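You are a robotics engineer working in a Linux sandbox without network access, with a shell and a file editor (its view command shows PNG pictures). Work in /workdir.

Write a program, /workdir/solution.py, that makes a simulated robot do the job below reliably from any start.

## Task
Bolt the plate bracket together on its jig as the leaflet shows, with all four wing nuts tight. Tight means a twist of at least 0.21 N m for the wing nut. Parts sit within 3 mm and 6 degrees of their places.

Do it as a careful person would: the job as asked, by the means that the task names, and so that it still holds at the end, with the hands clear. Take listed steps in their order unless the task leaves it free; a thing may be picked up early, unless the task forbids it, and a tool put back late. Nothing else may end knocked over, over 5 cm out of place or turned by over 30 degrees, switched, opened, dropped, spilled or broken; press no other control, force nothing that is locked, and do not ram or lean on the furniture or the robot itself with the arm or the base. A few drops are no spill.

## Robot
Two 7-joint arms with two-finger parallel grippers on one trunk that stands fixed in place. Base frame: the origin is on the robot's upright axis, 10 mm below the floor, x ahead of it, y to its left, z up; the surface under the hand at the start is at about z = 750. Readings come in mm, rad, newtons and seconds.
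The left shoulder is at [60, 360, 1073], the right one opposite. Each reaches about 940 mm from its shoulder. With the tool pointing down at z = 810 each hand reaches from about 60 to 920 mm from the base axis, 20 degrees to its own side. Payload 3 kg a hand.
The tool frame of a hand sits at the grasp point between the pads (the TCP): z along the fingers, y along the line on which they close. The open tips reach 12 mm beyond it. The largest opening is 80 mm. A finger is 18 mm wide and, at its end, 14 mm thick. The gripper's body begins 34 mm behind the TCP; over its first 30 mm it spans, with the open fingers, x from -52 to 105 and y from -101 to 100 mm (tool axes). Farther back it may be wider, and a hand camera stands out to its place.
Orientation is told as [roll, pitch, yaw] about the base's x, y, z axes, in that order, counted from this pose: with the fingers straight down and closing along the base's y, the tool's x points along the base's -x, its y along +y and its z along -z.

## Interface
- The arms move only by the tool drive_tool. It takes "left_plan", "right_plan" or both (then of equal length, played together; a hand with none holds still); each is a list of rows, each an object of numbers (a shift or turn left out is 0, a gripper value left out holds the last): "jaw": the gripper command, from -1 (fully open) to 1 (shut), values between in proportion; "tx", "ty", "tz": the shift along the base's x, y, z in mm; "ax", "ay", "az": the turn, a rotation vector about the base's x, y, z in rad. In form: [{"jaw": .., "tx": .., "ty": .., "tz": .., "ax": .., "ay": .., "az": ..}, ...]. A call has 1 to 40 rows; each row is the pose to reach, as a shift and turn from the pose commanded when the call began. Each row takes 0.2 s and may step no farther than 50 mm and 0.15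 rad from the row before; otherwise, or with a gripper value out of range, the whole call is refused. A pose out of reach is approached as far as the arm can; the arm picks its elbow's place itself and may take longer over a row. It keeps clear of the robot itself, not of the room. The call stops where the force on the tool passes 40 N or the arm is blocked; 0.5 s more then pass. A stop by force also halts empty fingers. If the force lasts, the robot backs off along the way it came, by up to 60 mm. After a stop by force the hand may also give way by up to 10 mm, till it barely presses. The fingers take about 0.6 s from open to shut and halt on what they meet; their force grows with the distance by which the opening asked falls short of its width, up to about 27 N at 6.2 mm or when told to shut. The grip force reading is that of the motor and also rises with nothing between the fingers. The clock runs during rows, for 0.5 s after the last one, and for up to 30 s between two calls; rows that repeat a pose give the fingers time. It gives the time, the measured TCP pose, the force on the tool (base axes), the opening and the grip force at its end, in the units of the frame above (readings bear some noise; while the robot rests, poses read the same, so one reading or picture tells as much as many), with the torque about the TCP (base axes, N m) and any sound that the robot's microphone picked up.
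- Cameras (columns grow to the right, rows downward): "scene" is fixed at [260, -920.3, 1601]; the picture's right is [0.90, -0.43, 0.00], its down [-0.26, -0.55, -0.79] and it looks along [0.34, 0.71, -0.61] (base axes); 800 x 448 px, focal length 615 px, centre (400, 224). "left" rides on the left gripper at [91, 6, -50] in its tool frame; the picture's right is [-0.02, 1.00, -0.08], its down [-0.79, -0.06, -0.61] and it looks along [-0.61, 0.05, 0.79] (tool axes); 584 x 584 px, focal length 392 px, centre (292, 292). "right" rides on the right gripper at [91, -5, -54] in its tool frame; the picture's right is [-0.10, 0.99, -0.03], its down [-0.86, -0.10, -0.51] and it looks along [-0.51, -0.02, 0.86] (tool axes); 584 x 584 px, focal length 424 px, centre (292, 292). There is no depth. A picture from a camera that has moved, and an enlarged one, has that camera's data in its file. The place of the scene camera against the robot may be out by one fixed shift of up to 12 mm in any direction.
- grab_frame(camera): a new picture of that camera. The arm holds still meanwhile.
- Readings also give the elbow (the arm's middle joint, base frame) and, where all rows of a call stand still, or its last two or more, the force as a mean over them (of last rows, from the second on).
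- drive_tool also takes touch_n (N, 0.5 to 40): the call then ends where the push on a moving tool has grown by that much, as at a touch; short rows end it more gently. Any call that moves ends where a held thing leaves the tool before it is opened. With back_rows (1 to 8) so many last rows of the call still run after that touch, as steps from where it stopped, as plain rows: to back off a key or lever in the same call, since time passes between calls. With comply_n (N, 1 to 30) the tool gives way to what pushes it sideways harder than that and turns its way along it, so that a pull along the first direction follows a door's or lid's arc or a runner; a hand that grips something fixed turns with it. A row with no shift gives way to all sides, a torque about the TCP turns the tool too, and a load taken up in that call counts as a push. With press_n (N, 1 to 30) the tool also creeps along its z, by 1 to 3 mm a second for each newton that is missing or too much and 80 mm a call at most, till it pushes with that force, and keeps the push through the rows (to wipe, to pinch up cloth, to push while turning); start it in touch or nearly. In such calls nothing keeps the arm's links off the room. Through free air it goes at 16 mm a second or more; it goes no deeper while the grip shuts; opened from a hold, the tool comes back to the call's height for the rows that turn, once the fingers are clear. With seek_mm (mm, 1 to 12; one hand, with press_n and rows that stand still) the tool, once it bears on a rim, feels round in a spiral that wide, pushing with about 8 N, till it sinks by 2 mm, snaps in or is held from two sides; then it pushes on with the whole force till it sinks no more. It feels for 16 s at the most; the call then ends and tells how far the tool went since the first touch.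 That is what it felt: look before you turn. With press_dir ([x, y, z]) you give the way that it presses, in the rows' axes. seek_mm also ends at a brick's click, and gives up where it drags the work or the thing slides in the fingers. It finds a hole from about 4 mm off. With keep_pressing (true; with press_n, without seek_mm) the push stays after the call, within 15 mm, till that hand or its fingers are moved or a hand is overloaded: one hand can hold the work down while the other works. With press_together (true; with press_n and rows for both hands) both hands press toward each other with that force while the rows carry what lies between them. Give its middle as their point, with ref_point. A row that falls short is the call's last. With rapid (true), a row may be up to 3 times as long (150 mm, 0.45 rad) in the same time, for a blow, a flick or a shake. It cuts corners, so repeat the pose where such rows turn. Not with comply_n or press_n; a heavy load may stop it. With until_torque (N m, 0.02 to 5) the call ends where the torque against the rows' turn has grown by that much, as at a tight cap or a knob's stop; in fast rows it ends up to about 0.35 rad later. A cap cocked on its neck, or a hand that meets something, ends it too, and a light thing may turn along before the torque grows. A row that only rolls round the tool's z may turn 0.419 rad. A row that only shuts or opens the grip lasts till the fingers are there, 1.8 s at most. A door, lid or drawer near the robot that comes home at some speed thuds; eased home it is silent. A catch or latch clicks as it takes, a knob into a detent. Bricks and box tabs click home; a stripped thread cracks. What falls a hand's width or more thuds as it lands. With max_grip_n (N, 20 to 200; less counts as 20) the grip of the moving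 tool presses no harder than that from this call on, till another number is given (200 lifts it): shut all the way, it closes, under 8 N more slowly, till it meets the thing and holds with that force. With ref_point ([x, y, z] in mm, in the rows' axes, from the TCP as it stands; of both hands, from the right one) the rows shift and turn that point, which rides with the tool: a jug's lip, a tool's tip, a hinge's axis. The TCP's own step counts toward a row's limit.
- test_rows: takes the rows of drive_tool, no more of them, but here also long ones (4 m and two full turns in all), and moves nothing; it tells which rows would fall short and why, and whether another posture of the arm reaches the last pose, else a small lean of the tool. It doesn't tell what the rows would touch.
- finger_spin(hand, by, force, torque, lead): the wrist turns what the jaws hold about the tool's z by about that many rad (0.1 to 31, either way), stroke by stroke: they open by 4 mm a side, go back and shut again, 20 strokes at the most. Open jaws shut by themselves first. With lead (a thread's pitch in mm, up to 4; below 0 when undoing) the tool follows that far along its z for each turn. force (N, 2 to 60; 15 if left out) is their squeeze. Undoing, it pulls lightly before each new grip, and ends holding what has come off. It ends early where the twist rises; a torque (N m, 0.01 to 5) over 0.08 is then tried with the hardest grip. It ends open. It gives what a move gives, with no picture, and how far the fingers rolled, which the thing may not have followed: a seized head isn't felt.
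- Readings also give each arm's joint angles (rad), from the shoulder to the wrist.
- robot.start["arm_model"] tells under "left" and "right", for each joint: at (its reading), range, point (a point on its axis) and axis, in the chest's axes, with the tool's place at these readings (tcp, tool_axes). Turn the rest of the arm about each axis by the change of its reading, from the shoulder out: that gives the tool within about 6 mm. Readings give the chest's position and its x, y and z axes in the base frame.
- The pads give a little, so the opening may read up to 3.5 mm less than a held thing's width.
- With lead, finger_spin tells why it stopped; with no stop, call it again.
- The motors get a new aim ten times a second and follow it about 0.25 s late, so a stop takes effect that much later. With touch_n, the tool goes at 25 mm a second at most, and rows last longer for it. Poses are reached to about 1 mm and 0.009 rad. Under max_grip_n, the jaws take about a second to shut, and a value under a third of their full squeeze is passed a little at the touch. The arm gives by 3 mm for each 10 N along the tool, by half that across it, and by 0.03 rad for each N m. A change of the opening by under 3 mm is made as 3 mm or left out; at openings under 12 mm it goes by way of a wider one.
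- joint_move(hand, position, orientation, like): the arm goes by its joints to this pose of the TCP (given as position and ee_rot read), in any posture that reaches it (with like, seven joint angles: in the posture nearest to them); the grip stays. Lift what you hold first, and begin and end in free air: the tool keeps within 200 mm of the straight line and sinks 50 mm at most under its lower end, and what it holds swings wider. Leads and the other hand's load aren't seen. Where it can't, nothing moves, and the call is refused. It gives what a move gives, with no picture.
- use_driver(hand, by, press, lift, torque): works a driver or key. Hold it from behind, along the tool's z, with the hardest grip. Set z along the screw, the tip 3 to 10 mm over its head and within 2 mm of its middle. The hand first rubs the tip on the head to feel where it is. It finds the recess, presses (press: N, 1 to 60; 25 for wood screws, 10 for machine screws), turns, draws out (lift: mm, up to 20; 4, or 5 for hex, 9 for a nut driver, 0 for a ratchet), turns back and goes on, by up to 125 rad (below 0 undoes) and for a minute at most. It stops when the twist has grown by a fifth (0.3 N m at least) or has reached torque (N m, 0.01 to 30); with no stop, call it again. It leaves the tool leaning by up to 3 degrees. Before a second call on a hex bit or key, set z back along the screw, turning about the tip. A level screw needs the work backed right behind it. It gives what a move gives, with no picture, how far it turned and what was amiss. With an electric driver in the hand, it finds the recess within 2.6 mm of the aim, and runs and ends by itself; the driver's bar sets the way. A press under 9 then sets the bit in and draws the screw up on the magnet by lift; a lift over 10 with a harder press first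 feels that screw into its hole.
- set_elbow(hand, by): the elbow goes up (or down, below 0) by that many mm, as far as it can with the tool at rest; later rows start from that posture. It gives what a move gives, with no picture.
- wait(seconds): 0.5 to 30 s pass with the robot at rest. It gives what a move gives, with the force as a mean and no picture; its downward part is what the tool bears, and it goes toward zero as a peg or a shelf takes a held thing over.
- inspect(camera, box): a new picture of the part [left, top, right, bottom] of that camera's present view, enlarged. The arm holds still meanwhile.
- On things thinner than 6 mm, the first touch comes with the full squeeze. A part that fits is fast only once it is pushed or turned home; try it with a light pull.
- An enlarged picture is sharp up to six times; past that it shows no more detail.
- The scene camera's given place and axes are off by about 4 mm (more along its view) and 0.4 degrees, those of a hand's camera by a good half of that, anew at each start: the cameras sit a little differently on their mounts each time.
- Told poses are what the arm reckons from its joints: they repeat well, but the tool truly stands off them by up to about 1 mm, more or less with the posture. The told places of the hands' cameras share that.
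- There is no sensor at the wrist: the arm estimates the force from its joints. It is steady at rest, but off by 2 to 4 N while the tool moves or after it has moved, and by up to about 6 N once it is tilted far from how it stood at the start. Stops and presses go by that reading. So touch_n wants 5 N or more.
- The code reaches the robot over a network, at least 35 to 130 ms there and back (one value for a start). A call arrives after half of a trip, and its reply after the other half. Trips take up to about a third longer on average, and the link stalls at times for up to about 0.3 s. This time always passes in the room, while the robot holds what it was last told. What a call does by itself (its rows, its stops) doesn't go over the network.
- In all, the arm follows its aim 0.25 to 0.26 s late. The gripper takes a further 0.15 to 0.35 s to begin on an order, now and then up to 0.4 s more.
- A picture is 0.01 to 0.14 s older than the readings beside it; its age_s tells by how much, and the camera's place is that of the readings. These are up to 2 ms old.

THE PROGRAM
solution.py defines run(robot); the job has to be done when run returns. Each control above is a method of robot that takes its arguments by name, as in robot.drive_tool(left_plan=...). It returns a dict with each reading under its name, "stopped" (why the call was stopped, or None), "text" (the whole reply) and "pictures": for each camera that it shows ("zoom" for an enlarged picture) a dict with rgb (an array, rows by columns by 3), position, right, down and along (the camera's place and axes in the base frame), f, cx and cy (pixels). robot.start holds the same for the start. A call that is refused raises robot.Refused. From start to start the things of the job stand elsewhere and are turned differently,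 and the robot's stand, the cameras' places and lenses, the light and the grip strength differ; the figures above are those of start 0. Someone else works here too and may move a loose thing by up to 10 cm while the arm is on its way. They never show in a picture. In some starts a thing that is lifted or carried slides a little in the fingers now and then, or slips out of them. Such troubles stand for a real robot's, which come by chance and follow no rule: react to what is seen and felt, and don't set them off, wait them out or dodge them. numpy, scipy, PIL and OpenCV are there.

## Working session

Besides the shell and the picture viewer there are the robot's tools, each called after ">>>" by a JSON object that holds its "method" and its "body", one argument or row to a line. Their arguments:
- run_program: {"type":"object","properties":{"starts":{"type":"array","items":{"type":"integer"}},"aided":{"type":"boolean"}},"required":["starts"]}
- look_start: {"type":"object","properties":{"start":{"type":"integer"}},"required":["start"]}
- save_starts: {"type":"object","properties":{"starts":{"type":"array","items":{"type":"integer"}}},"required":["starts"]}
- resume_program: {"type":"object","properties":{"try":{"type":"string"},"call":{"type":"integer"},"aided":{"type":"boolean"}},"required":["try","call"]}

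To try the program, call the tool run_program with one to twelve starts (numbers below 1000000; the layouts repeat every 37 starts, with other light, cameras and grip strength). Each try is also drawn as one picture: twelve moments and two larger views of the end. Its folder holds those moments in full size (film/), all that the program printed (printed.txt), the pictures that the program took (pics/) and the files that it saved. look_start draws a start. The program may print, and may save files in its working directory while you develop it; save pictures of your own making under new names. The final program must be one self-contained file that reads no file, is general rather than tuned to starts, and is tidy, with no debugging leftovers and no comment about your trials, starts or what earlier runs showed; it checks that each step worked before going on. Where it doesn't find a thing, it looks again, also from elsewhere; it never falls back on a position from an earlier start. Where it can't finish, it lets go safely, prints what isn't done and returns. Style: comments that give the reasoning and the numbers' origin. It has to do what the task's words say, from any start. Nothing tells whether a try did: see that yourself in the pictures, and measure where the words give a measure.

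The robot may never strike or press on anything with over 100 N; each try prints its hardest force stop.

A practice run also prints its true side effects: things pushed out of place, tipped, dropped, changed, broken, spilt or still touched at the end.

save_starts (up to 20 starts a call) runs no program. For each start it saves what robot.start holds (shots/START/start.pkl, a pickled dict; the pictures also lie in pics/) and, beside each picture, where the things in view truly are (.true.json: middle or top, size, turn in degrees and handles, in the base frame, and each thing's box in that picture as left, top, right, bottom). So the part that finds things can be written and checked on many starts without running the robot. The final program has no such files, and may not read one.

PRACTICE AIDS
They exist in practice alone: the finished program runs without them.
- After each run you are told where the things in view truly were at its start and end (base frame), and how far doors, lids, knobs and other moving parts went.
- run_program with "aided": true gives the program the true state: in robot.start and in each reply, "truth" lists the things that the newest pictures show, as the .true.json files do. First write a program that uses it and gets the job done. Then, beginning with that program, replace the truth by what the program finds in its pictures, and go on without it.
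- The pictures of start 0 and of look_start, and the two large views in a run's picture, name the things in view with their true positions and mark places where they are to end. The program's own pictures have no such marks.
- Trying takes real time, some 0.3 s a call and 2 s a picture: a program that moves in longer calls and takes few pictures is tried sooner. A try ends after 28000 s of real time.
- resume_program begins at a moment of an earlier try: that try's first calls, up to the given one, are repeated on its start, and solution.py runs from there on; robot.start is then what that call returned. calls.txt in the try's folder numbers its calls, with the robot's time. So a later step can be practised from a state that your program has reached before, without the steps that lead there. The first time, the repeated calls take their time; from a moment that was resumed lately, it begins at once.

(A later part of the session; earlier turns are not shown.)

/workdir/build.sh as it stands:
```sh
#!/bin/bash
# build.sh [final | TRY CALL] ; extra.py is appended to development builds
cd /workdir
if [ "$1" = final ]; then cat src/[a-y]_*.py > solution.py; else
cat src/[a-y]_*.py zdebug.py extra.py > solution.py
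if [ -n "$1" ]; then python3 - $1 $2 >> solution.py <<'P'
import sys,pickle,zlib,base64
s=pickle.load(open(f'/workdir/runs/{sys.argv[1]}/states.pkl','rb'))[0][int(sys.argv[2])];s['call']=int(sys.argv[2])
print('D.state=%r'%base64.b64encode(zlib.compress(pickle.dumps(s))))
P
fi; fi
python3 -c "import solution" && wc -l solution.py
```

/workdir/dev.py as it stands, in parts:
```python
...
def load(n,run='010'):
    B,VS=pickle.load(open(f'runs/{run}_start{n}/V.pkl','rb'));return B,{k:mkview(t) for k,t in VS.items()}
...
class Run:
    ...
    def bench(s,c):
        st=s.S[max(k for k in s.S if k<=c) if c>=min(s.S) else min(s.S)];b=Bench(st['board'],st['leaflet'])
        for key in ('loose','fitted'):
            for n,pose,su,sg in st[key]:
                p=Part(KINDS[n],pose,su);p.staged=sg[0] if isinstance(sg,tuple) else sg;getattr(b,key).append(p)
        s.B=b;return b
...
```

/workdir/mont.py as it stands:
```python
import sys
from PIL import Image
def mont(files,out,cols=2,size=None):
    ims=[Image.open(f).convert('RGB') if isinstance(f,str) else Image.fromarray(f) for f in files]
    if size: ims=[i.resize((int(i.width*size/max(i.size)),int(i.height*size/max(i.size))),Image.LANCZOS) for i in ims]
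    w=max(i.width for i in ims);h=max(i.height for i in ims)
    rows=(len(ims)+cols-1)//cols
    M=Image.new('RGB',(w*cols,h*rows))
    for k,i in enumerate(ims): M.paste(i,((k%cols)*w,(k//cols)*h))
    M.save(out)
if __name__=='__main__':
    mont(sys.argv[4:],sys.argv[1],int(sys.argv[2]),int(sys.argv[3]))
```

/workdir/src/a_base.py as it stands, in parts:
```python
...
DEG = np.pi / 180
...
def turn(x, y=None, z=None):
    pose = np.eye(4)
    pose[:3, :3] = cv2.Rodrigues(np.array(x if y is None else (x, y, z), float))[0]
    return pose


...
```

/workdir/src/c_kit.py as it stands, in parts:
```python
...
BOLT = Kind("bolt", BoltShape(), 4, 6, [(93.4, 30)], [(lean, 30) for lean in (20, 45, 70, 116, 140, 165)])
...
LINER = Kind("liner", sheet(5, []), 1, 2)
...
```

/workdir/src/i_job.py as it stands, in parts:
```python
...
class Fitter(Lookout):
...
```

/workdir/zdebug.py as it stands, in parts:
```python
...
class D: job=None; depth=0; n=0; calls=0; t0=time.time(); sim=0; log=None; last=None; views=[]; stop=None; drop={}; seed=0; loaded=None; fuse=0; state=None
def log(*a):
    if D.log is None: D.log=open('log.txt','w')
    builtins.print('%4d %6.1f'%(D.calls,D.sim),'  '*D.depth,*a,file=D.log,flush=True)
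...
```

>>> {"method": "resume_program", "body": {
  "try": "060_start340",
  "call": 183,
  "aided": true
}}

```text
start 340: the program ran to its end; ended at 419 s after 33 calls; force stops 0; side effects: none; picture: runs/062_start340/film.png
truly, at the start (base frame, mm): slim bracket plate middle [662.0, 197.0, 770.0], turned 93.0 degrees; grey felt liner middle [755.0, 397.0, 771.0], turned 157.0 degrees; slim bracket plate middle [762.0, 509.0, 770.0], turned -20.0 degrees; long bolt middle [809.0, -124.0, 774.0], turned 91.0 degrees; white spacer middle [636.0, 22.0, 762.0], turned -73.0 degrees; wide washer middle [717.0, 28.0, 765.0], turned -77.0 degrees; long bolt middle [670.0, -22.0, 774.0], turned -54.0 degrees; white spacer middle [889.0, -108.0, 762.0], turned 101.0 degrees; wide washer middle [717.0, -30.0, 765.0], turned 98.0 degrees; long bolt middle [806.0, -14.0, 774.0], turned 127.0 degrees; white spacer middle [685.0, -171.0, 762.0], turned 26.0 degrees; wide washer middle [718.0, -88.0, 765.0], turned 103.0 degrees; long bolt middle [732.0, -199.0, 765.0], turned -148.0 degrees; white spacer middle [874.0, -166.0, 762.0], turned 121.0 degrees; wide washer middle [718.0, -146.0, 765.0], turned 104.0 degrees; wing nut middle [623.0, -97.0, 761.0], turned -164.0 degrees
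truly, at the end (base frame, mm): slim bracket plate middle [800.0, 199.0, 778.0], turned 90.0 degrees; grey felt liner middle [755.0, 397.0, 771.0], turned 157.0 degrees; slim bracket plate middle [762.0, 509.0, 770.0], turned -20.0 degrees; long bolt middle [799.0, 289.0, 792.0], turned 94.0 degrees; white spacer middle [636.0, 22.0, 762.0], turned -73.0 degrees; wide washer middle [717.0, 28.0, 765.0], turned -77.0 degrees; long bolt middle [801.0, 109.0, 792.0], turned 31.0 degrees; white spacer middle [889.0, -108.0, 762.0], turned 101.0 degrees; wide washer middle [717.0, -30.0, 765.0], turned 98.0 degrees; long bolt middle [800.0, 169.0, 792.0], turned 91.0 degrees; white spacer middle [685.0, -171.0, 762.0], turned 26.0 degrees; wide washer middle [718.0, -88.0, 765.0], turned 103.0 degrees; long bolt middle [800.0, 229.0, 792.0], turned -89.0 degrees; white spacer middle [874.0, -166.0, 762.0], turned 121.0 degrees; wide washer middle [718.0, -146.0, 765.0], turned 104.0 degrees; wing nut middle [625.0, -97.0, 760.0], turned -164.0 degrees
[216] fitted 5 real 87 MB 329
```

```bash
cd /workdir && W=150 ./lg 062 340 183 216 | grep -v -e move; python3 mont.py tmp/m.jpg 3 330 runs/061_start340/d0180.jpg runs/061_start340/d0183.jpg runs/060_start340/d0174.jpg
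```

```text
189 see_jig -> left [1.2 1.3 0. ] t0.0 y-0.0 [0.9]
192 see_jig -> right [1.7 -0.7 0. ] t0.0 y0.2 [0.83]
192 choose bolt [90. 17.8]
197 measure -> left [1.2 91.1 18.87] t0.2 y3.1 [0.76]
197 note_fitted -> bolt 4 real 58
197 choose plate [0. 21.6]
201 measure -> left [-137.2 -1.1 13.16] t0.0 y2.7 [0.79]
205 lower -> -0.0 L [-137.2 -1.1 19.66] lean0 roll-72
208 pick -> w 54.5 hold [-0.0 0. 6.47]
210 check_hold -> [-0.4 -0.1 5.05] [-3.5 0.2 0.34] [0.76]
212 line_up -> part at [0.8 0.5 59.33] t0.2 y-0.1 [0.76]
213 lower -> 0.5 L [1.9 0.5 33.25] lean4 roll-77
216 note_fitted -> plate 5 real 87
216 fit -> ['[1.2 0.4 22.66] t0.3 y-0.1'] [0.86]
216 !! fitted 5 real 87 MB 329
```

View /workdir/tmp/m.jpg

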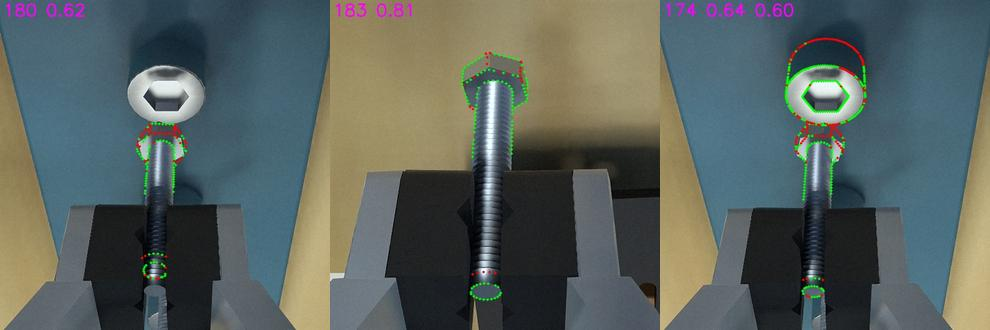

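```bash
cd /workdir && cat > extra.py <<'E'
D.stop=lambda j,k,s: k is LINER or D.sim>1200
_ch=Fitter.check_hold;ERR={0:30,1:18,2:-14,3:-22}
def ch(s,arm,also=()):
    r=_ch(s,arm,also)
    if len(also) and arm.load.kind is BOLT and r[1]<=2.5 and (e:=ERR.pop(len(s.bench.fitted),0)):
        arm.hold=arm.hold@turn(0,0,e*DEG);log('INJECT',e)
    return r
Fitter.check_hold=ch
E
./build.sh
```

```text
2382 solution.py
```

>>> {"method": "run_program", "body": {
  "starts": [371,374,376],
  "aided": true
}}

```text
start 371: the program ran to its end; ended at 752 s after 394 calls; force stops 0; side effects: none; picture: runs/063_start371/film.png
truly, at the start (base frame, mm): slim bracket plate middle [587.0, 198.0, 768.0], turned -92.0 degrees; grey felt liner middle [689.0, 399.0, 769.0], turned 161.0 degrees; slim bracket plate middle [693.0, 501.0, 768.0], turned 173.0 degrees; long bolt middle [824.0, -182.0, 763.0], turned -91.0 degrees; white spacer middle [530.0, 236.0, 760.0], turned -180.0 degrees; wide washer middle [632.0, 26.0, 763.0], turned 78.0 degrees; long bolt middle [600.0, -16.0, 772.0], turned -114.0 degrees; white spacer middle [565.0, -34.0, 760.0], turned 57.0 degrees; wide washer middle [630.0, -31.0, 763.0], turned -107.0 degrees; long bolt middle [510.0, -123.0, 772.0], turned -156.0 degrees; white spacer middle [553.0, -105.0, 760.0], turned -73.0 degrees; wide washer middle [628.0, -89.0, 763.0], turned -111.0 degrees; long bolt middle [632.0, -177.0, 772.0], turned -11.0 degrees; white spacer middle [526.0, -33.0, 760.0], turned 159.0 degrees; wide washer middle [627.0, -147.0, 763.0], turned 69.0 degrees; wing nut middle [510.0, 64.0, 759.0], turned -5.0 degrees
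truly, at the end (base frame, mm): slim bracket plate middle [722.0, 194.0, 776.0], turned -92.0 degrees; grey felt liner middle [689.0, 399.0, 769.0], turned 161.0 degrees; slim bracket plate middle [693.0, 501.0, 768.0], turned 173.0 degrees; long bolt middle [725.0, 284.0, 790.0], turned -92.0 degrees; white spacer middle [530.0, 236.0, 760.0], turned -180.0 degrees; wide washer middle [632.0, 26.0, 763.0], turned 78.0 degrees; long bolt middle [719.0, 104.0, 790.0], turned -151.0 degrees; white spacer middle [565.0, -34.0, 760.0], turned 57.0 degrees; wide washer middle [630.0, -31.0, 763.0], turned -107.0 degrees; long bolt middle [721.0, 164.0, 790.0], turned -151.0 degrees; white spacer middle [553.0, -105.0, 760.0], turned -73.0 degrees; wide washer middle [629.0, -89.0, 763.0], turned -111.0 degrees; long bolt middle [723.0, 224.0, 790.0], turned -32.0 degrees; white spacer middle [526.0, -33.0, 760.0], turned 159.0 degrees; wide washer middle [627.0, -147.0, 763.0], turned 69.0 degrees; wing nut middle [512.0, 63.0, 758.0], turned -5.0 degrees
[394] fitted 5 real 781 MB 423

start 374: the program ran to its end; ended at 871 s after 409 calls; force stops 0; side effects: none; picture: runs/063_start374/film.png
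truly, at the start (base frame, mm): slim bracket plate middle [602.0, 305.0, 756.0], turned 97.0 degrees; grey felt liner middle [672.0, 513.0, 757.0], turned -6.0 degrees; slim bracket plate middle [660.0, 620.0, 756.0], turned -1.0 degrees; long bolt middle [618.0, 444.0, 760.0], turned 38.0 degrees; white spacer middle [543.0, 385.0, 748.0], turned -150.0 degrees; wide washer middle [672.0, 142.0, 751.0], turned -103.0 degrees; long bolt middle [728.0, 142.0, 760.0], turned 109.0 degrees; white spacer middle [570.0, -83.0, 748.0], turned -39.0 degrees; wide washer middle [680.0, 85.0, 751.0], turned 96.0 degrees; long bolt middle [790.0, 64.0, 760.0], turned 166.0 degrees; white spacer middle [841.0, 142.0, 748.0], turned 80.0 degrees; wide washer middle [687.0, 27.0, 751.0], turned 105.0 degrees; long bolt middle [863.0, 215.0, 751.0], turned -46.0 degrees; white spacer middle [677.0, -89.0, 739.0], turned -28.0 degrees; wide washer middle [694.0, -31.0, 751.0], turned -107.0 degrees; wing nut middle [801.0, 5.0, 747.0], turned 80.0 degrees
truly, at the end (base frame, mm): slim bracket plate middle [736.0, 321.0, 764.0], turned 97.0 degrees; grey felt liner middle [672.0, 512.0, 757.0], turned -6.0 degrees; slim bracket plate middle [660.0, 620.0, 756.0], turned -1.0 degrees; long bolt middle [747.0, 232.0, 778.0], turned 37.0 degrees; white spacer middle [543.0, 385.0, 748.0], turned -150.0 degrees; wide washer middle [672.0, 142.0, 751.0], turned -103.0 degrees; long bolt middle [740.0, 291.0, 778.0], turned -143.0 degrees; white spacer middle [570.0, -83.0, 748.0], turned -39.0 degrees; wide washer middle [680.0, 85.0, 751.0], turned 96.0 degrees; long bolt middle [733.0, 351.0, 778.0], turned 160.0 degrees; white spacer middle [841.0, 142.0, 748.0], turned 80.0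 degrees; wide washer middle [687.0, 27.0, 751.0], turned 105.0 degrees; long bolt middle [725.0, 411.0, 778.0], turned 157.0 degrees; white spacer middle [677.0, -89.0, 739.0], turned -28.0 degrees; wide washer middle [694.0, -31.0, 751.0], turned -107.0 degrees; wing nut middle [801.0, 7.0, 747.0], turned 80.0 degrees
[409] fitted 5 real 931 MB 441

start 376: the program ran to its end; ended at 754 s after 389 calls; force stops 1, the hardest at 40 N; side effects: none; picture: runs/063_start376/film.png
truly, at the start (base frame, mm): slim bracket plate middle [548.0, 213.0, 763.0], turned 88.0 degrees; grey felt liner middle [652.0, 407.0, 764.0], turned 6.0 degrees; slim bracket plate middle [658.0, 524.0, 763.0], turned 12.0 degrees; long bolt middle [784.0, 216.0, 767.0], turned 76.0 degrees; white spacer middle [533.0, -69.0, 756.0], turned 18.0 degrees; wide washer middle [592.0, 42.0, 758.0], turned -107.0 degrees; long bolt middle [761.0, 134.0, 767.0], turned 9.0 degrees; white spacer middle [721.0, -176.0, 756.0], turned 132.0 degrees; wide washer middle [590.0, -16.0, 758.0], turned 97.0 degrees; long bolt middle [638.0, -18.0, 767.0], turned -59.0 degrees; white spacer middle [455.0, -43.0, 756.0], turned -86.0 degrees; wide washer middle [587.0, -74.0, 758.0], turned -97.0 degrees; long bolt middle [688.0, 1.0, 767.0], turned -91.0 degrees; white spacer middle [670.0, -98.0, 756.0], turned 49.0 degrees; wide washer middle [585.0, -132.0, 758.0], turned 84.0 degrees; wing nut middle [478.0, 212.0, 754.0], turned -115.0 degrees
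truly, at the end (base frame, mm): slim bracket plate middle [684.0, 208.0, 771.0], turned 88.0 degrees; grey felt liner middle [652.0, 407.0, 764.0], turned 6.0 degrees; slim bracket plate middle [658.0, 524.0, 763.0], turned 12.0 degrees; long bolt middle [680.0, 118.0, 785.0], turned 88.0 degrees; white spacer middle [533.0, -69.0, 756.0], turned 18.0 degrees; wide washer middle [592.0, 42.0, 758.0], turned -107.0 degrees; long bolt middle [682.0, 178.0, 785.0], turned -31.0 degrees; wide washer middle [590.0, -16.0, 758.0], turned 97.0 degrees; long bolt middle [687.0, 298.0, 785.0], turned -92.0 degrees; wide washer middle [587.0, -74.0, 758.0], turned -97.0 degrees; long bolt middle [685.0, 238.0, 785.0], turned -93.0 degrees; white spacer middle [670.0, -98.0, 756.0], turned 49.0 degrees; wing nut middle [479.0, 214.0, 754.0], turned -115.0 degrees; wing nut middle [448.0, -115.0, 754.0], turned -30.0 degrees; wing nut middle [545.0, 1.0, 754.0], turned 42.0 degrees; bracket jig middle [683.0, 208.0, 758.0], turned -92.0 degrees
[389] fitted 5 real 792 MB 426
```

```bash
cd /workdir && for s in 371 374 376; do echo == $s; grep -E "INJECT|!!|note_fitted| fit ->|passed|40 N" runs/063_start$s/log.txt | cut -c1-170 | sed 's/  */ /g'; done
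```

```text
== 371
 127 277.8 INJECT 30
 135 304.0 fit -> ['[ -1.45 -90.37 20.3 ] t0.9 y43.8'] [0.63] (0.5s)
 154 329.5 note_fitted -> bolt 1 real 376 (0.0s)
 154 329.5 fit -> ['[ -1.18 -90.57 18.77] t0.4 y0.6'] [0.72] (0.4s)
 168 356.1 INJECT 18
 173 368.4 !! Trying again: the bolt didn't go down onto its seat.
 208 423.1 note_fitted -> bolt 2 real 473 (0.0s)
 208 423.1 fit -> ['[ -0.87 -30.46 18.01] t0.3 y-0.5'] [0.72] (0.4s)
 222 451.6 !! Trying again: the bolt has slid in the fingers.
 254 504.8 INJECT -14
 259 514.9 !! Trying again: the bolt didn't go down onto its seat.
 296 573.5 note_fitted -> bolt 3 real 624 (0.0s)
 296 573.5 fit -> ['[-1.27 29.79 18.11] t0.2 y-0.2'] [0.69] (0.4s)
 330 643.3 INJECT -22
 335 655.3 !! Trying again: the bolt didn't go down onto its seat.
 376 722.7 note_fitted -> bolt 4 real 754 (0.0s)
 376 722.7 fit -> ['[-0.85 89.64 18.13] t0.3 y-0.6'] [0.7] (0.4s)
 394 751.9 note_fitted -> plate 5 real 781 (0.0s)
 394 751.9 fit -> ['[-1.1 -0.36 21.83] t0.2 y0.1'] [0.81] (0.2s)
 394 751.9 !! fitted 5 real 781 MB 423
== 374
 114 251.7 INJECT 30
 119 272.3 !! Trying again: the bolt didn't go down onto its seat.
 148 319.9 note_fitted -> bolt 1 real 341 (0.0s)
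 148 319.9 fit -> ['[ 0.01 -89.46 17.7 ] t0.3 y-0.2'] [0.75] (0.4s)
 162 344.9 INJECT 18
 171 363.0 fit -> ['[ 0. -29.46 21.44] t0.7 y44.0'] [0.12] (0.4s)
 175 369.1 !! Trying again: no bolt is where one was seen.
 252 528.5 note_fitted -> bolt 2 real 554 (0.0s)
 252 528.5 fit -> ['[ -0.12 -29.19 17.77] t0.7 y-0.9'] [0.7] (0.6s)
 266 553.9 INJECT -14
 273 578.3 note_fitted -> bolt 3 real 634 (0.0s)
 273 578.3 fit -> ['[-0.2 31.4 17.6] t1.2 y0.8'] [0.59] (0.7s)
 287 602.5 INJECT -22
 295 629.4 fit -> ['[-0.37 91.2 17.13] t1.0 y0.1'] [0.21] (0.5s)
 299 636.2 !! Trying again: no bolt is where one was seen.
 391 841.8 note_fitted -> bolt 4 real 905 (0.0s)
 391 841.8 fit -> ['[-0.18 90.72 17.11] t0.1 y0.2'] [0.76] (0.4s)
 409 871.1 note_fitted -> plate 5 real 931 (0.0s)
 409 871.1 fit -> ['[ 0.17 0.68 21.31] t0.2 y-0.1'] [0.85] (0.2s)
 409 871.1 !! fitted 5 real 931 MB 441
== 376
 102 218.7 !! Trying again: the bolt has slid in the fingers.
 126 258.6 INJECT 30
 131 271.8 !! Trying again: the bolt didn't go down onto its seat.
 160 320.0 note_fitted -> bolt 1 real 322 (0.0s)
 160 320.0 fit -> ['[ -1.39 -90.6 17.74] t0.4 y-0.4'] [0.73] (0.4s)
 174 344.8 INJECT 18
 182 371.3 fit -> ['[ -1.26 -30.59 17.16] t0.5 y0.3'] [0.23] (0.4s)
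 186 378.3 !! Trying again: no bolt is where one was seen.
 226 462.3 . drive_tool {'touch_n': 8.0} F [-0.6, -0.5, -0.3] T [-0.12, -0.16, 0.0] w 14.0 at [-148.68 -163.26 15.65] ['stops so far: 1, the hardest at 40 N', 'st
 256 512.0 note_fitted -> bolt 2 real 534 (0.0s)
 256 512.0 fit -> ['[ -1.63 -30.71 18.02] t0.5 y0.6'] [0.7] (0.4s)
 270 536.1 INJECT -14
 272 539.2 . drive_tool {'touch_n': 8.0} F [0.6, -1.0, 0.6] T [0.15, 0.01, -0.05] w 4.5 at [-1.95 29. 57.22] ['stops so far: 1, the hardest at 40 N', 'stopped in 
 273 540.5 . drive_tool {'touch_n': 8.0} F [0.8, -1.4, 0.8] T [0.17, 0.0, 0.0] w 4.5 at [-1.85 29.01 57.22] ['stops so far: 1, the hardest at 40 N', 'stopped in row
 274 547.5 . drive_tool {'press_n': 6, 'seek_mm': 2.5} F [1.4, -1.8, -1.2] T [0.05, -0.21, -0.03] w 4.5 at [-3.17 29.45 57.12] ['the left tool went since the first to
 275 548.7 !! Trying again: the bolt didn't go down onto its seat.
 312 609.1 note_fitted -> bolt 3 real 638 (0.0s)
 312 609.1 fit -> ['[-1.87 29.18 17.91] t0.5 y-0.1'] [0.74] (0.4s)
 326 634.5 INJECT -22
 328 637.9 . drive_tool {'touch_n': 8.0} F [0.0, -2.5, 0.4] T [0.26, -0.14, -0.07] w 4.5 at [-1.95 88.45 57.6 ] ['stops so far: 1, the hardest at 40 N', 'stopped in
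 329 639.0 . drive_tool {'touch_n': 8.0} F [0.7, -2.8, 0.4] T [0.22, -0.05, -0.14] w 4.5 at [-2.05 88.55 57.5 ] ['stops so far: 1, the hardest at 40 N', 'stopped in
 330 656.0 . drive_tool {'press_n': 6, 'seek_mm': 2.5} F [-0.3, 2.5, 4.3] T [0.27, 0.08, -0.11] w 4.8 at [-1.49 87.17 56.2 ] ['the left tool went since the first touc
 330 656.0 !! Trying again: the bolt didn't go down onto its seat.
 371 724.2 note_fitted -> bolt 4 real 765 (0.0s)
 371 724.2 fit -> ['[-2. 89.4 17.52] t0.4 y0.2'] [0.71] (0.4s)
 389 753.5 note_fitted -> plate 5 real 792 (0.0s)
 389 753.5 fit -> ['[-0.95 -1.12 21.89] t0.3 y179.9'] [0.88] (0.2s)
 389 753.5 !! fitted 5 real 792 MB 426
```

```bash
cd /workdir && W=330 ./lg 063 376 214 245 | cut -c1-330; ./tr 063 376 223 230; cat src/e_arm.py
```

```text
215 lower -> 0.5 L [-127.3 -157.2 23.88] lean0 roll42
218 identify -> [-139.2 -160.5 7.9 ] bolt [-122.6 -159.6 5.37] t86.3 y-87.1 []
218 choose bolt [-30. 17.8]
218 move -> stand up bolt at [-122.6 -159.6 5.04] t86.3 y-87.1 cost 0.4 grip 0.0 L [-149.5 -164.1 14.03] lean28 roll40
222 measure -> left [-121.9 -159.3 5.4 ] t93.4 y-75.6 [0.66]
222 move -> stand up bolt at [-121.9 -159.3 5.23] t93.4 y-75.6 cost 1.2 grip 0.0 L [-148.8 -163.4 14.03] lean28 roll40
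226 . {'touch_n': 8.0} F [-0.6, -0.5, -0.3] T [-0.12, -0.16, 0.0] w 14.0 at [-148.6 -163.2 15.65] ['stops so far: 1, the hardest at 40 N', 'stopped in row 5 (left hand): the force on the tool passed its limit at 40 N (the readings are from after the ']
227 lower -> 1.6 L [-148.8 -163.4 14.03] lean28 roll40
230 pick -> w 3.9 hold [-19.0 -0. 22.09]
232 check_hold -> [0.1 -0.2 0.37] [0.0 -0.8 -0.2 ] [0.73]
234 lower -> -0.1 L [-175.7 351.3 27.91] lean63 roll42
237 identify -> [-180.3 340.0 20.01] bolt [-179.4 341.5 0.07] t0.3 y40.4 []
237 choose bolt [-30. 17.8]
237 move -> fit bolt at [-179.4 341.5 0.02] t0.3 y40.4 cost 0.0 grip 0.0 L [-179.5 341.3 37.02] lean0 roll-113
241 measure -> left [-178.7 342.0 -0.34] t0.4 y39.9 [0.88]
241 move -> fit bolt at [-178.7 342.0 0.04] t0.4 y39.9 cost 0.0 grip 0.0 L [-178.8 341.9 37.03] lean0 roll-113
245 lower -> 0.0 L [-178.8 341.9 37.03] lean0 roll-113
223 459.0 l at [-148.3 -163.1 94.8] r40 err [-0.6 -0.3 -0.5] [0. 0.5 -0.1] F [-0.6 -0.5 -2.7] -0.1 w 14.0 
225 460.7 l at [-148.4 -163.4 28.3] r40 err [-0.5 0. -0.2] [0. 0.5 -0. ] F [0.8 -1.8 -2.6] 0.06 w 14.0 
226 462.3 l at [-148.7 -163.3 15.7] r40 err [-0.2 -0.2 -1.6] [-0. 0.4 -0.1] F [-0.6 -0.5 -0.3] 0.0 w 14.0 STOP
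227 463.3 l at [-148.5 -163.5 15.7] r40 err [-0.4 0.1 -1.6] [0. -0. -0.1] F [-1.6 1.2 3.5] -0.06 w 13.9 
228 464.7 l at [-148.9 -163.1 15.8] r40 err [0. -0.4 -1.7] [-0. 0.1 -0.2] F [0.2 0.8 3.6] -0.02 w 3.9 
229 465.9 l at [-149.3 -163.9 19.9] r40 err [0.4 0.4 0.2] [-0. 0. -0.1] F [0.3 -0.8 -0.3] -0.04 w 3.9 
230 467.5 l at [-149.1 -163.5 63.7] r40 err [0.2 0. -0. ] [-0. 0. -0.1] F [-1. -1.4 -2.7] 0.02 w 3.9 
# ---------------------------------------------------------------------------
# An arm and its hand. The hand's solids follow the robot's data sheet and pictures of it.
# ---------------------------------------------------------------------------

def skin(solids, spacing):
    """Points that cover the faces of four-sided solids."""
    points = []
    for low, high in solids:
        counts = [int(np.ceil(np.linalg.norm(corner - low[0]) / spacing)) + 1 for corner in (low[1], low[3], high[0])]
        shares = np.array(list(itertools.product(*[np.linspace(0, 1, count) for count in counts])))
        u, v, w = shares[((shares == 0) | (shares == 1)).any(1)].T[:, :, None]
        points.append(sum(share * (face[0] + u * (face[1] - face[0]) + v * (face[3] - face[0]))
                          for share, face in ((1 - w, low), (w, high))))
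    return np.vstack(points)


FINGERTIP = 12.0  # beyond the TCP
PAD_TOP = -6.0  # above it the finger steps back
PAD = 9.0  # half a finger's width
AIM_STEP = np.array([0.8] * 3 + [0.0087] * 3)  # the smallest shifts and turns that the arm makes
FINGER = Shape([block((-PAD, PAD), (0, 14), (PAD_TOP, FINGERTIP)),
                (oblong(11, 6, -36, 0, 0, 21), oblong(10, 4, PAD_TOP, 0, 0, 11.5))], spacing=50)
FINGER_SKIN = np.vstack([skin(FINGER.solids[:1], 3), skin(FINGER.solids[1:], 5)])
BODY_SKIN = np.vstack([skin([(oblong(32, 101, -100, 0), oblong(19, 101, -34, 0)),  # the gripper's body
                             block((-52, -31), (-18, 18), (-85, -40)),  # its plug
                             block((72, 113), (-26, 26), (-85, -48))], 8),  # the camera
                       skin([block((-48, 48), (-48, 48), (-250, -100))], 16)])  # the wrist


@functools.lru_cache(None)
def finger_skin(opening):
    points = FINGER_SKIN + (0, opening / 2, 0)
    return np.vstack([points, points * (-1, -1, 1)])


SHUT_TIPS = finger_skin(0)[finger_skin(0)[:, 2] == FINGERTIP]


class Setback(Exception):
    """A step went wrong; it may work after another look."""


class Arm:
    def __init__(self, robot, side):
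        self.robot, self.side = robot, side
        self.read(robot.start)
        self.aim = self.pose  # the commanded pose, which the rows count from
        self.model = model = robot.start["arm_model"][side]
        self.shoulder = np.add(model["point"][0], robot.start["chest position"])
        self.roll_range = np.sort(np.array(model["range"][6]) * (1 if side == "left" else -1))
        self.wound_back = self.roll_range[1] - 0.8  # the roll from which nuts are turned
        self.easy_posture = self.joints
        picture = robot.start["pictures"].get(side) or robot.grab_frame(camera=side)["pictures"][side]
        self.mount = inverse(self.pose) @ camera_pose(picture)
        self.focal, self.picture_size = picture["f"], len(picture["rgb"])
        self.correction = np.eye(4)  # of the camera's told mount
        self.stations = {}  # the sockets' poses as this arm's joints reckon them
        self.overview = self.jig_seen = None  # its place to look at the whole jig from, and the jig as seen from there
        self.idle_torques = []  # readings about the vertical with nothing to resist
        self.load = self.grip = self.hold = None  # the part in the hand, how it was taken, its pose in the tool's frame
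        self.skyline = None  # the relief that the load is carried over

    def read(self, reply):
        self.pose = shift(reply[self.side + "_position"])
        self.pose[:3, :3] = Rotation.from_euler("xyz", reply[self.side + "_ee_rot"]).as_matrix() @ DOWN[:3, :3]
        self.force = np.array(reply[self.side + "_wrist_force"])
        self.torque = np.array(reply[self.side + "_torque"])
        self.width = reply[self.side + "_width"]
        self.joints = np.array(reply[self.side + "_joint angles"])
        return reply["stopped"]

    def bearing(self, point):
        return heading(point - self.shoulder)

    def attitude(self, pose):
        """The tool's lean from the vertical (a rotation vector) and its roll about
        its own axis, counted from the arm's bearing as the last joint counts it."""
        lean = aligning(-UP, pose[:3, 2])
        roll = heading(-(inverse(lean) @ pose)[:3, 0]) - self.bearing(pose[:3, 3])
        return rotvec(lean), wrap(roll - self.roll_range.mean()) + self.roll_range.mean()

    @property
    def roll(self):
        return self.attitude(self.aim)[1]

    def posed(self, point, lean=(0, 0, 0), roll=0.0):
        return shift(point) @ turn(lean) @ turn(0, 0, self.bearing(point) + roll) @ DOWN

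    def strain(self, pose):
        """0 for a pose that the arm takes with ease, about 1 for each joint near its limit,
        infinite beyond. The wrist lies 207 mm behind the TCP and 88 mm beside the tool's
        axis; upper arm and forearm span 719 mm. Close by, the forearm hangs steeply,
        and the wrist can't bend the tool outward past it."""
        along = pose[:3, 2]
        span = pose[:3, 3] - 207 * along - self.shoulder
        stretch = np.linalg.norm(span - 88 * unit(span - (span @ along) * along))
        roll = self.attitude(pose)[1]
        spare_roll = min(roll - self.roll_range[0], self.roll_range[1] - roll)
        outward = np.arcsin(along[:2] @ unit(span[:2]))
        if not 240 < stretch < 712 or spare_roll < 0.25 or outward > np.interp(stretch, (300, 700), (10, 50)) * DEG:
            return np.inf
        return np.interp(stretch, (240, 330, 670, 712), (1, 0, 0, 1)) + np.interp(spare_roll, (0.25, 0.8), (1, 0))

    def effort(self, pose):
        """The seconds that it takes to get to a pose."""
        return max(np.linalg.norm(pose[:3, 3] - self.aim[:3, 3]) / 200, abs(self.attitude(pose)[1] - self.roll) / 0.7)

    def drive(self, poses, opening=None, stride=45.0, swing=0.14, rest=0, **options):
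        """Go through the poses in rows of at most stride (mm) and swing (rad), then
        stand still for so many rows. Gives why the arm was stopped, or None."""
        path = [self.aim]
        for pose in poses:
            start = path[-1]
            way, angle = pose[:3, 3] - start[:3, 3], rotvec(pose @ inverse(start))
            count = int(max(1, np.ceil(np.linalg.norm(way) / stride), np.ceil(np.linalg.norm(angle) / swing)))
            path += [placed(turn(angle * share) @ start, start[:3, 3] + way * share)
                     for share in np.arange(1, count + 1) / count]
        path = path[1:] + path[-1:] * rest
        for first in range(0, len(path), 40):
            part = path[first:first + 40]
            rows = [dict(zip(("tx", "ty", "tz", "ax", "ay", "az"),
                             np.r_[pose[:3, 3] - self.aim[:3, 3], rotvec(pose @ inverse(self.aim))].tolist()))
                    for pose in part]
            if opening is not None:
                rows[0]["jaw"] = float(1 - opening / 40)
            stopped = self.read(self.robot.drive_tool(**{self.side + "_plan": rows}, **options))
            self.aim = self.pose if stopped else part[-1]
            if stopped:
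                return stopped
        return None

    def error(self, pose):
        return np.r_[pose[:3, 3] - self.pose[:3, 3], rotvec(pose @ inverse(self.pose))]

    def settle_at(self, pose, via=()):
        """Come as near to a pose in free air as the arm's steps allow; the aim keeps the correction."""
        stopped = self.drive([*via, pose], stride=12, rest=2)
        miss = self.error(pose)[:3]
        if not stopped and np.abs(miss[:2]).max() > 0.6:
            stopped = self.drive([shift(miss * (np.abs(miss) > 0.6)) @ pose], rest=2)
        return stopped

    def spin(self, angle, sink=0.0, step=0.4, opening=None, **options):
        """Roll about the tool's axis, clockwise as seen from above, and sink by so many mm meanwhile."""
        shares = np.linspace(0, 1, 2 + int(abs(angle) / step))[1:]
        poses = [shift(0, 0, -sink * share) @ self.aim @ turn(0, 0, angle * share) for share in shares]
        try:
            return self.drive(poses, opening, swing=0.41, rest=2, **options)
        except self.robot.Refused:  # only rows that the robot counts as pure rolls may be so long
            return self.drive(poses, opening, rest=2, **options)

    @property
    def twisted(self):
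        """Near its base the arm may swing its shoulder half round, and then works at its joints' limits."""
        return np.abs(self.joints[[0, 2]]).max() > 1.8

    def tool_at(self, joints):
        """The tool's pose at these joint angles."""
        model, pose = self.model, shift(self.robot.start["chest position"])
        for point, axis, angle in zip(model["point"], model["axis"], joints - model["at"]):
            pose = pose @ about(point, turn(angle * np.array(axis)))
        return pose @ np.r_[np.c_[np.transpose(model["tool_axes"]), model["tcp"]], [(0, 0, 0, 1)]]

    def swing(self, pose, joints):
        """Go to a pose by the joints, in the posture nearest to these angles, if the robot finds a way."""
        orientation = Rotation.from_matrix((pose @ DOWN)[:3, :3]).as_euler("xyz")
        with contextlib.suppress(self.robot.Refused):
            stopped = self.read(self.robot.joint_move(hand=self.side, position=pose[:3, 3].tolist(),
                                                      orientation=orientation.tolist(), like=joints.tolist()))
            self.aim = self.pose if stopped else pose

    def reached(self, pose):
        """Whether the tool has come to a pose. If not, it is to go on from where it is."""
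        there = np.abs(self.error(pose) / AIM_STEP).max() < 6
        self.aim = self.aim if there else self.pose
        return there

    def set_opening(self, opening):
        self.drive([self.aim], opening, rest=2)

    def outline(self):
        """Points of the hand and its load, in the tool's frame."""
        load = [apply(self.hold, self.load.shape.corners)] if self.load else []
        return np.vstack([BODY_SKIN, finger_skin(round(self.width)), *load])

    def fingers(self):
        return [(FINGER, self.pose @ turn(0, 0, angle) @ shift(0, self.width / 2, 0)) for angle in (0, np.pi)]

    def look(self, points, margin):
        """An enlarged picture of the points with a margin (mm) round them."""
        local = apply(inverse(self.pose @ self.mount @ self.correction), np.atleast_2d(points))
        pixels = self.picture_size / 2 + self.focal * local[:, :2] / local[:, 2:]
        side = np.ptp(pixels, axis=0).max() + 2 * margin * self.focal / local[:, 2].min()
        side = int(np.clip(side, self.picture_size / 6, self.picture_size))  # sharp up to six times
        corner = np.clip((pixels.min(0) + pixels.max(0) - side) / 2, 0, self.picture_size - side).astype(int)
        picture = self.robot.inspect(camera=self.side, box=np.r_[corner, corner + side].tolist())["pictures"]["zoom"]
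        return View(picture["rgb"], picture["f"], (picture["cx"], picture["cy"]),
                    camera_pose(picture) @ self.correction, self.fingers())
```

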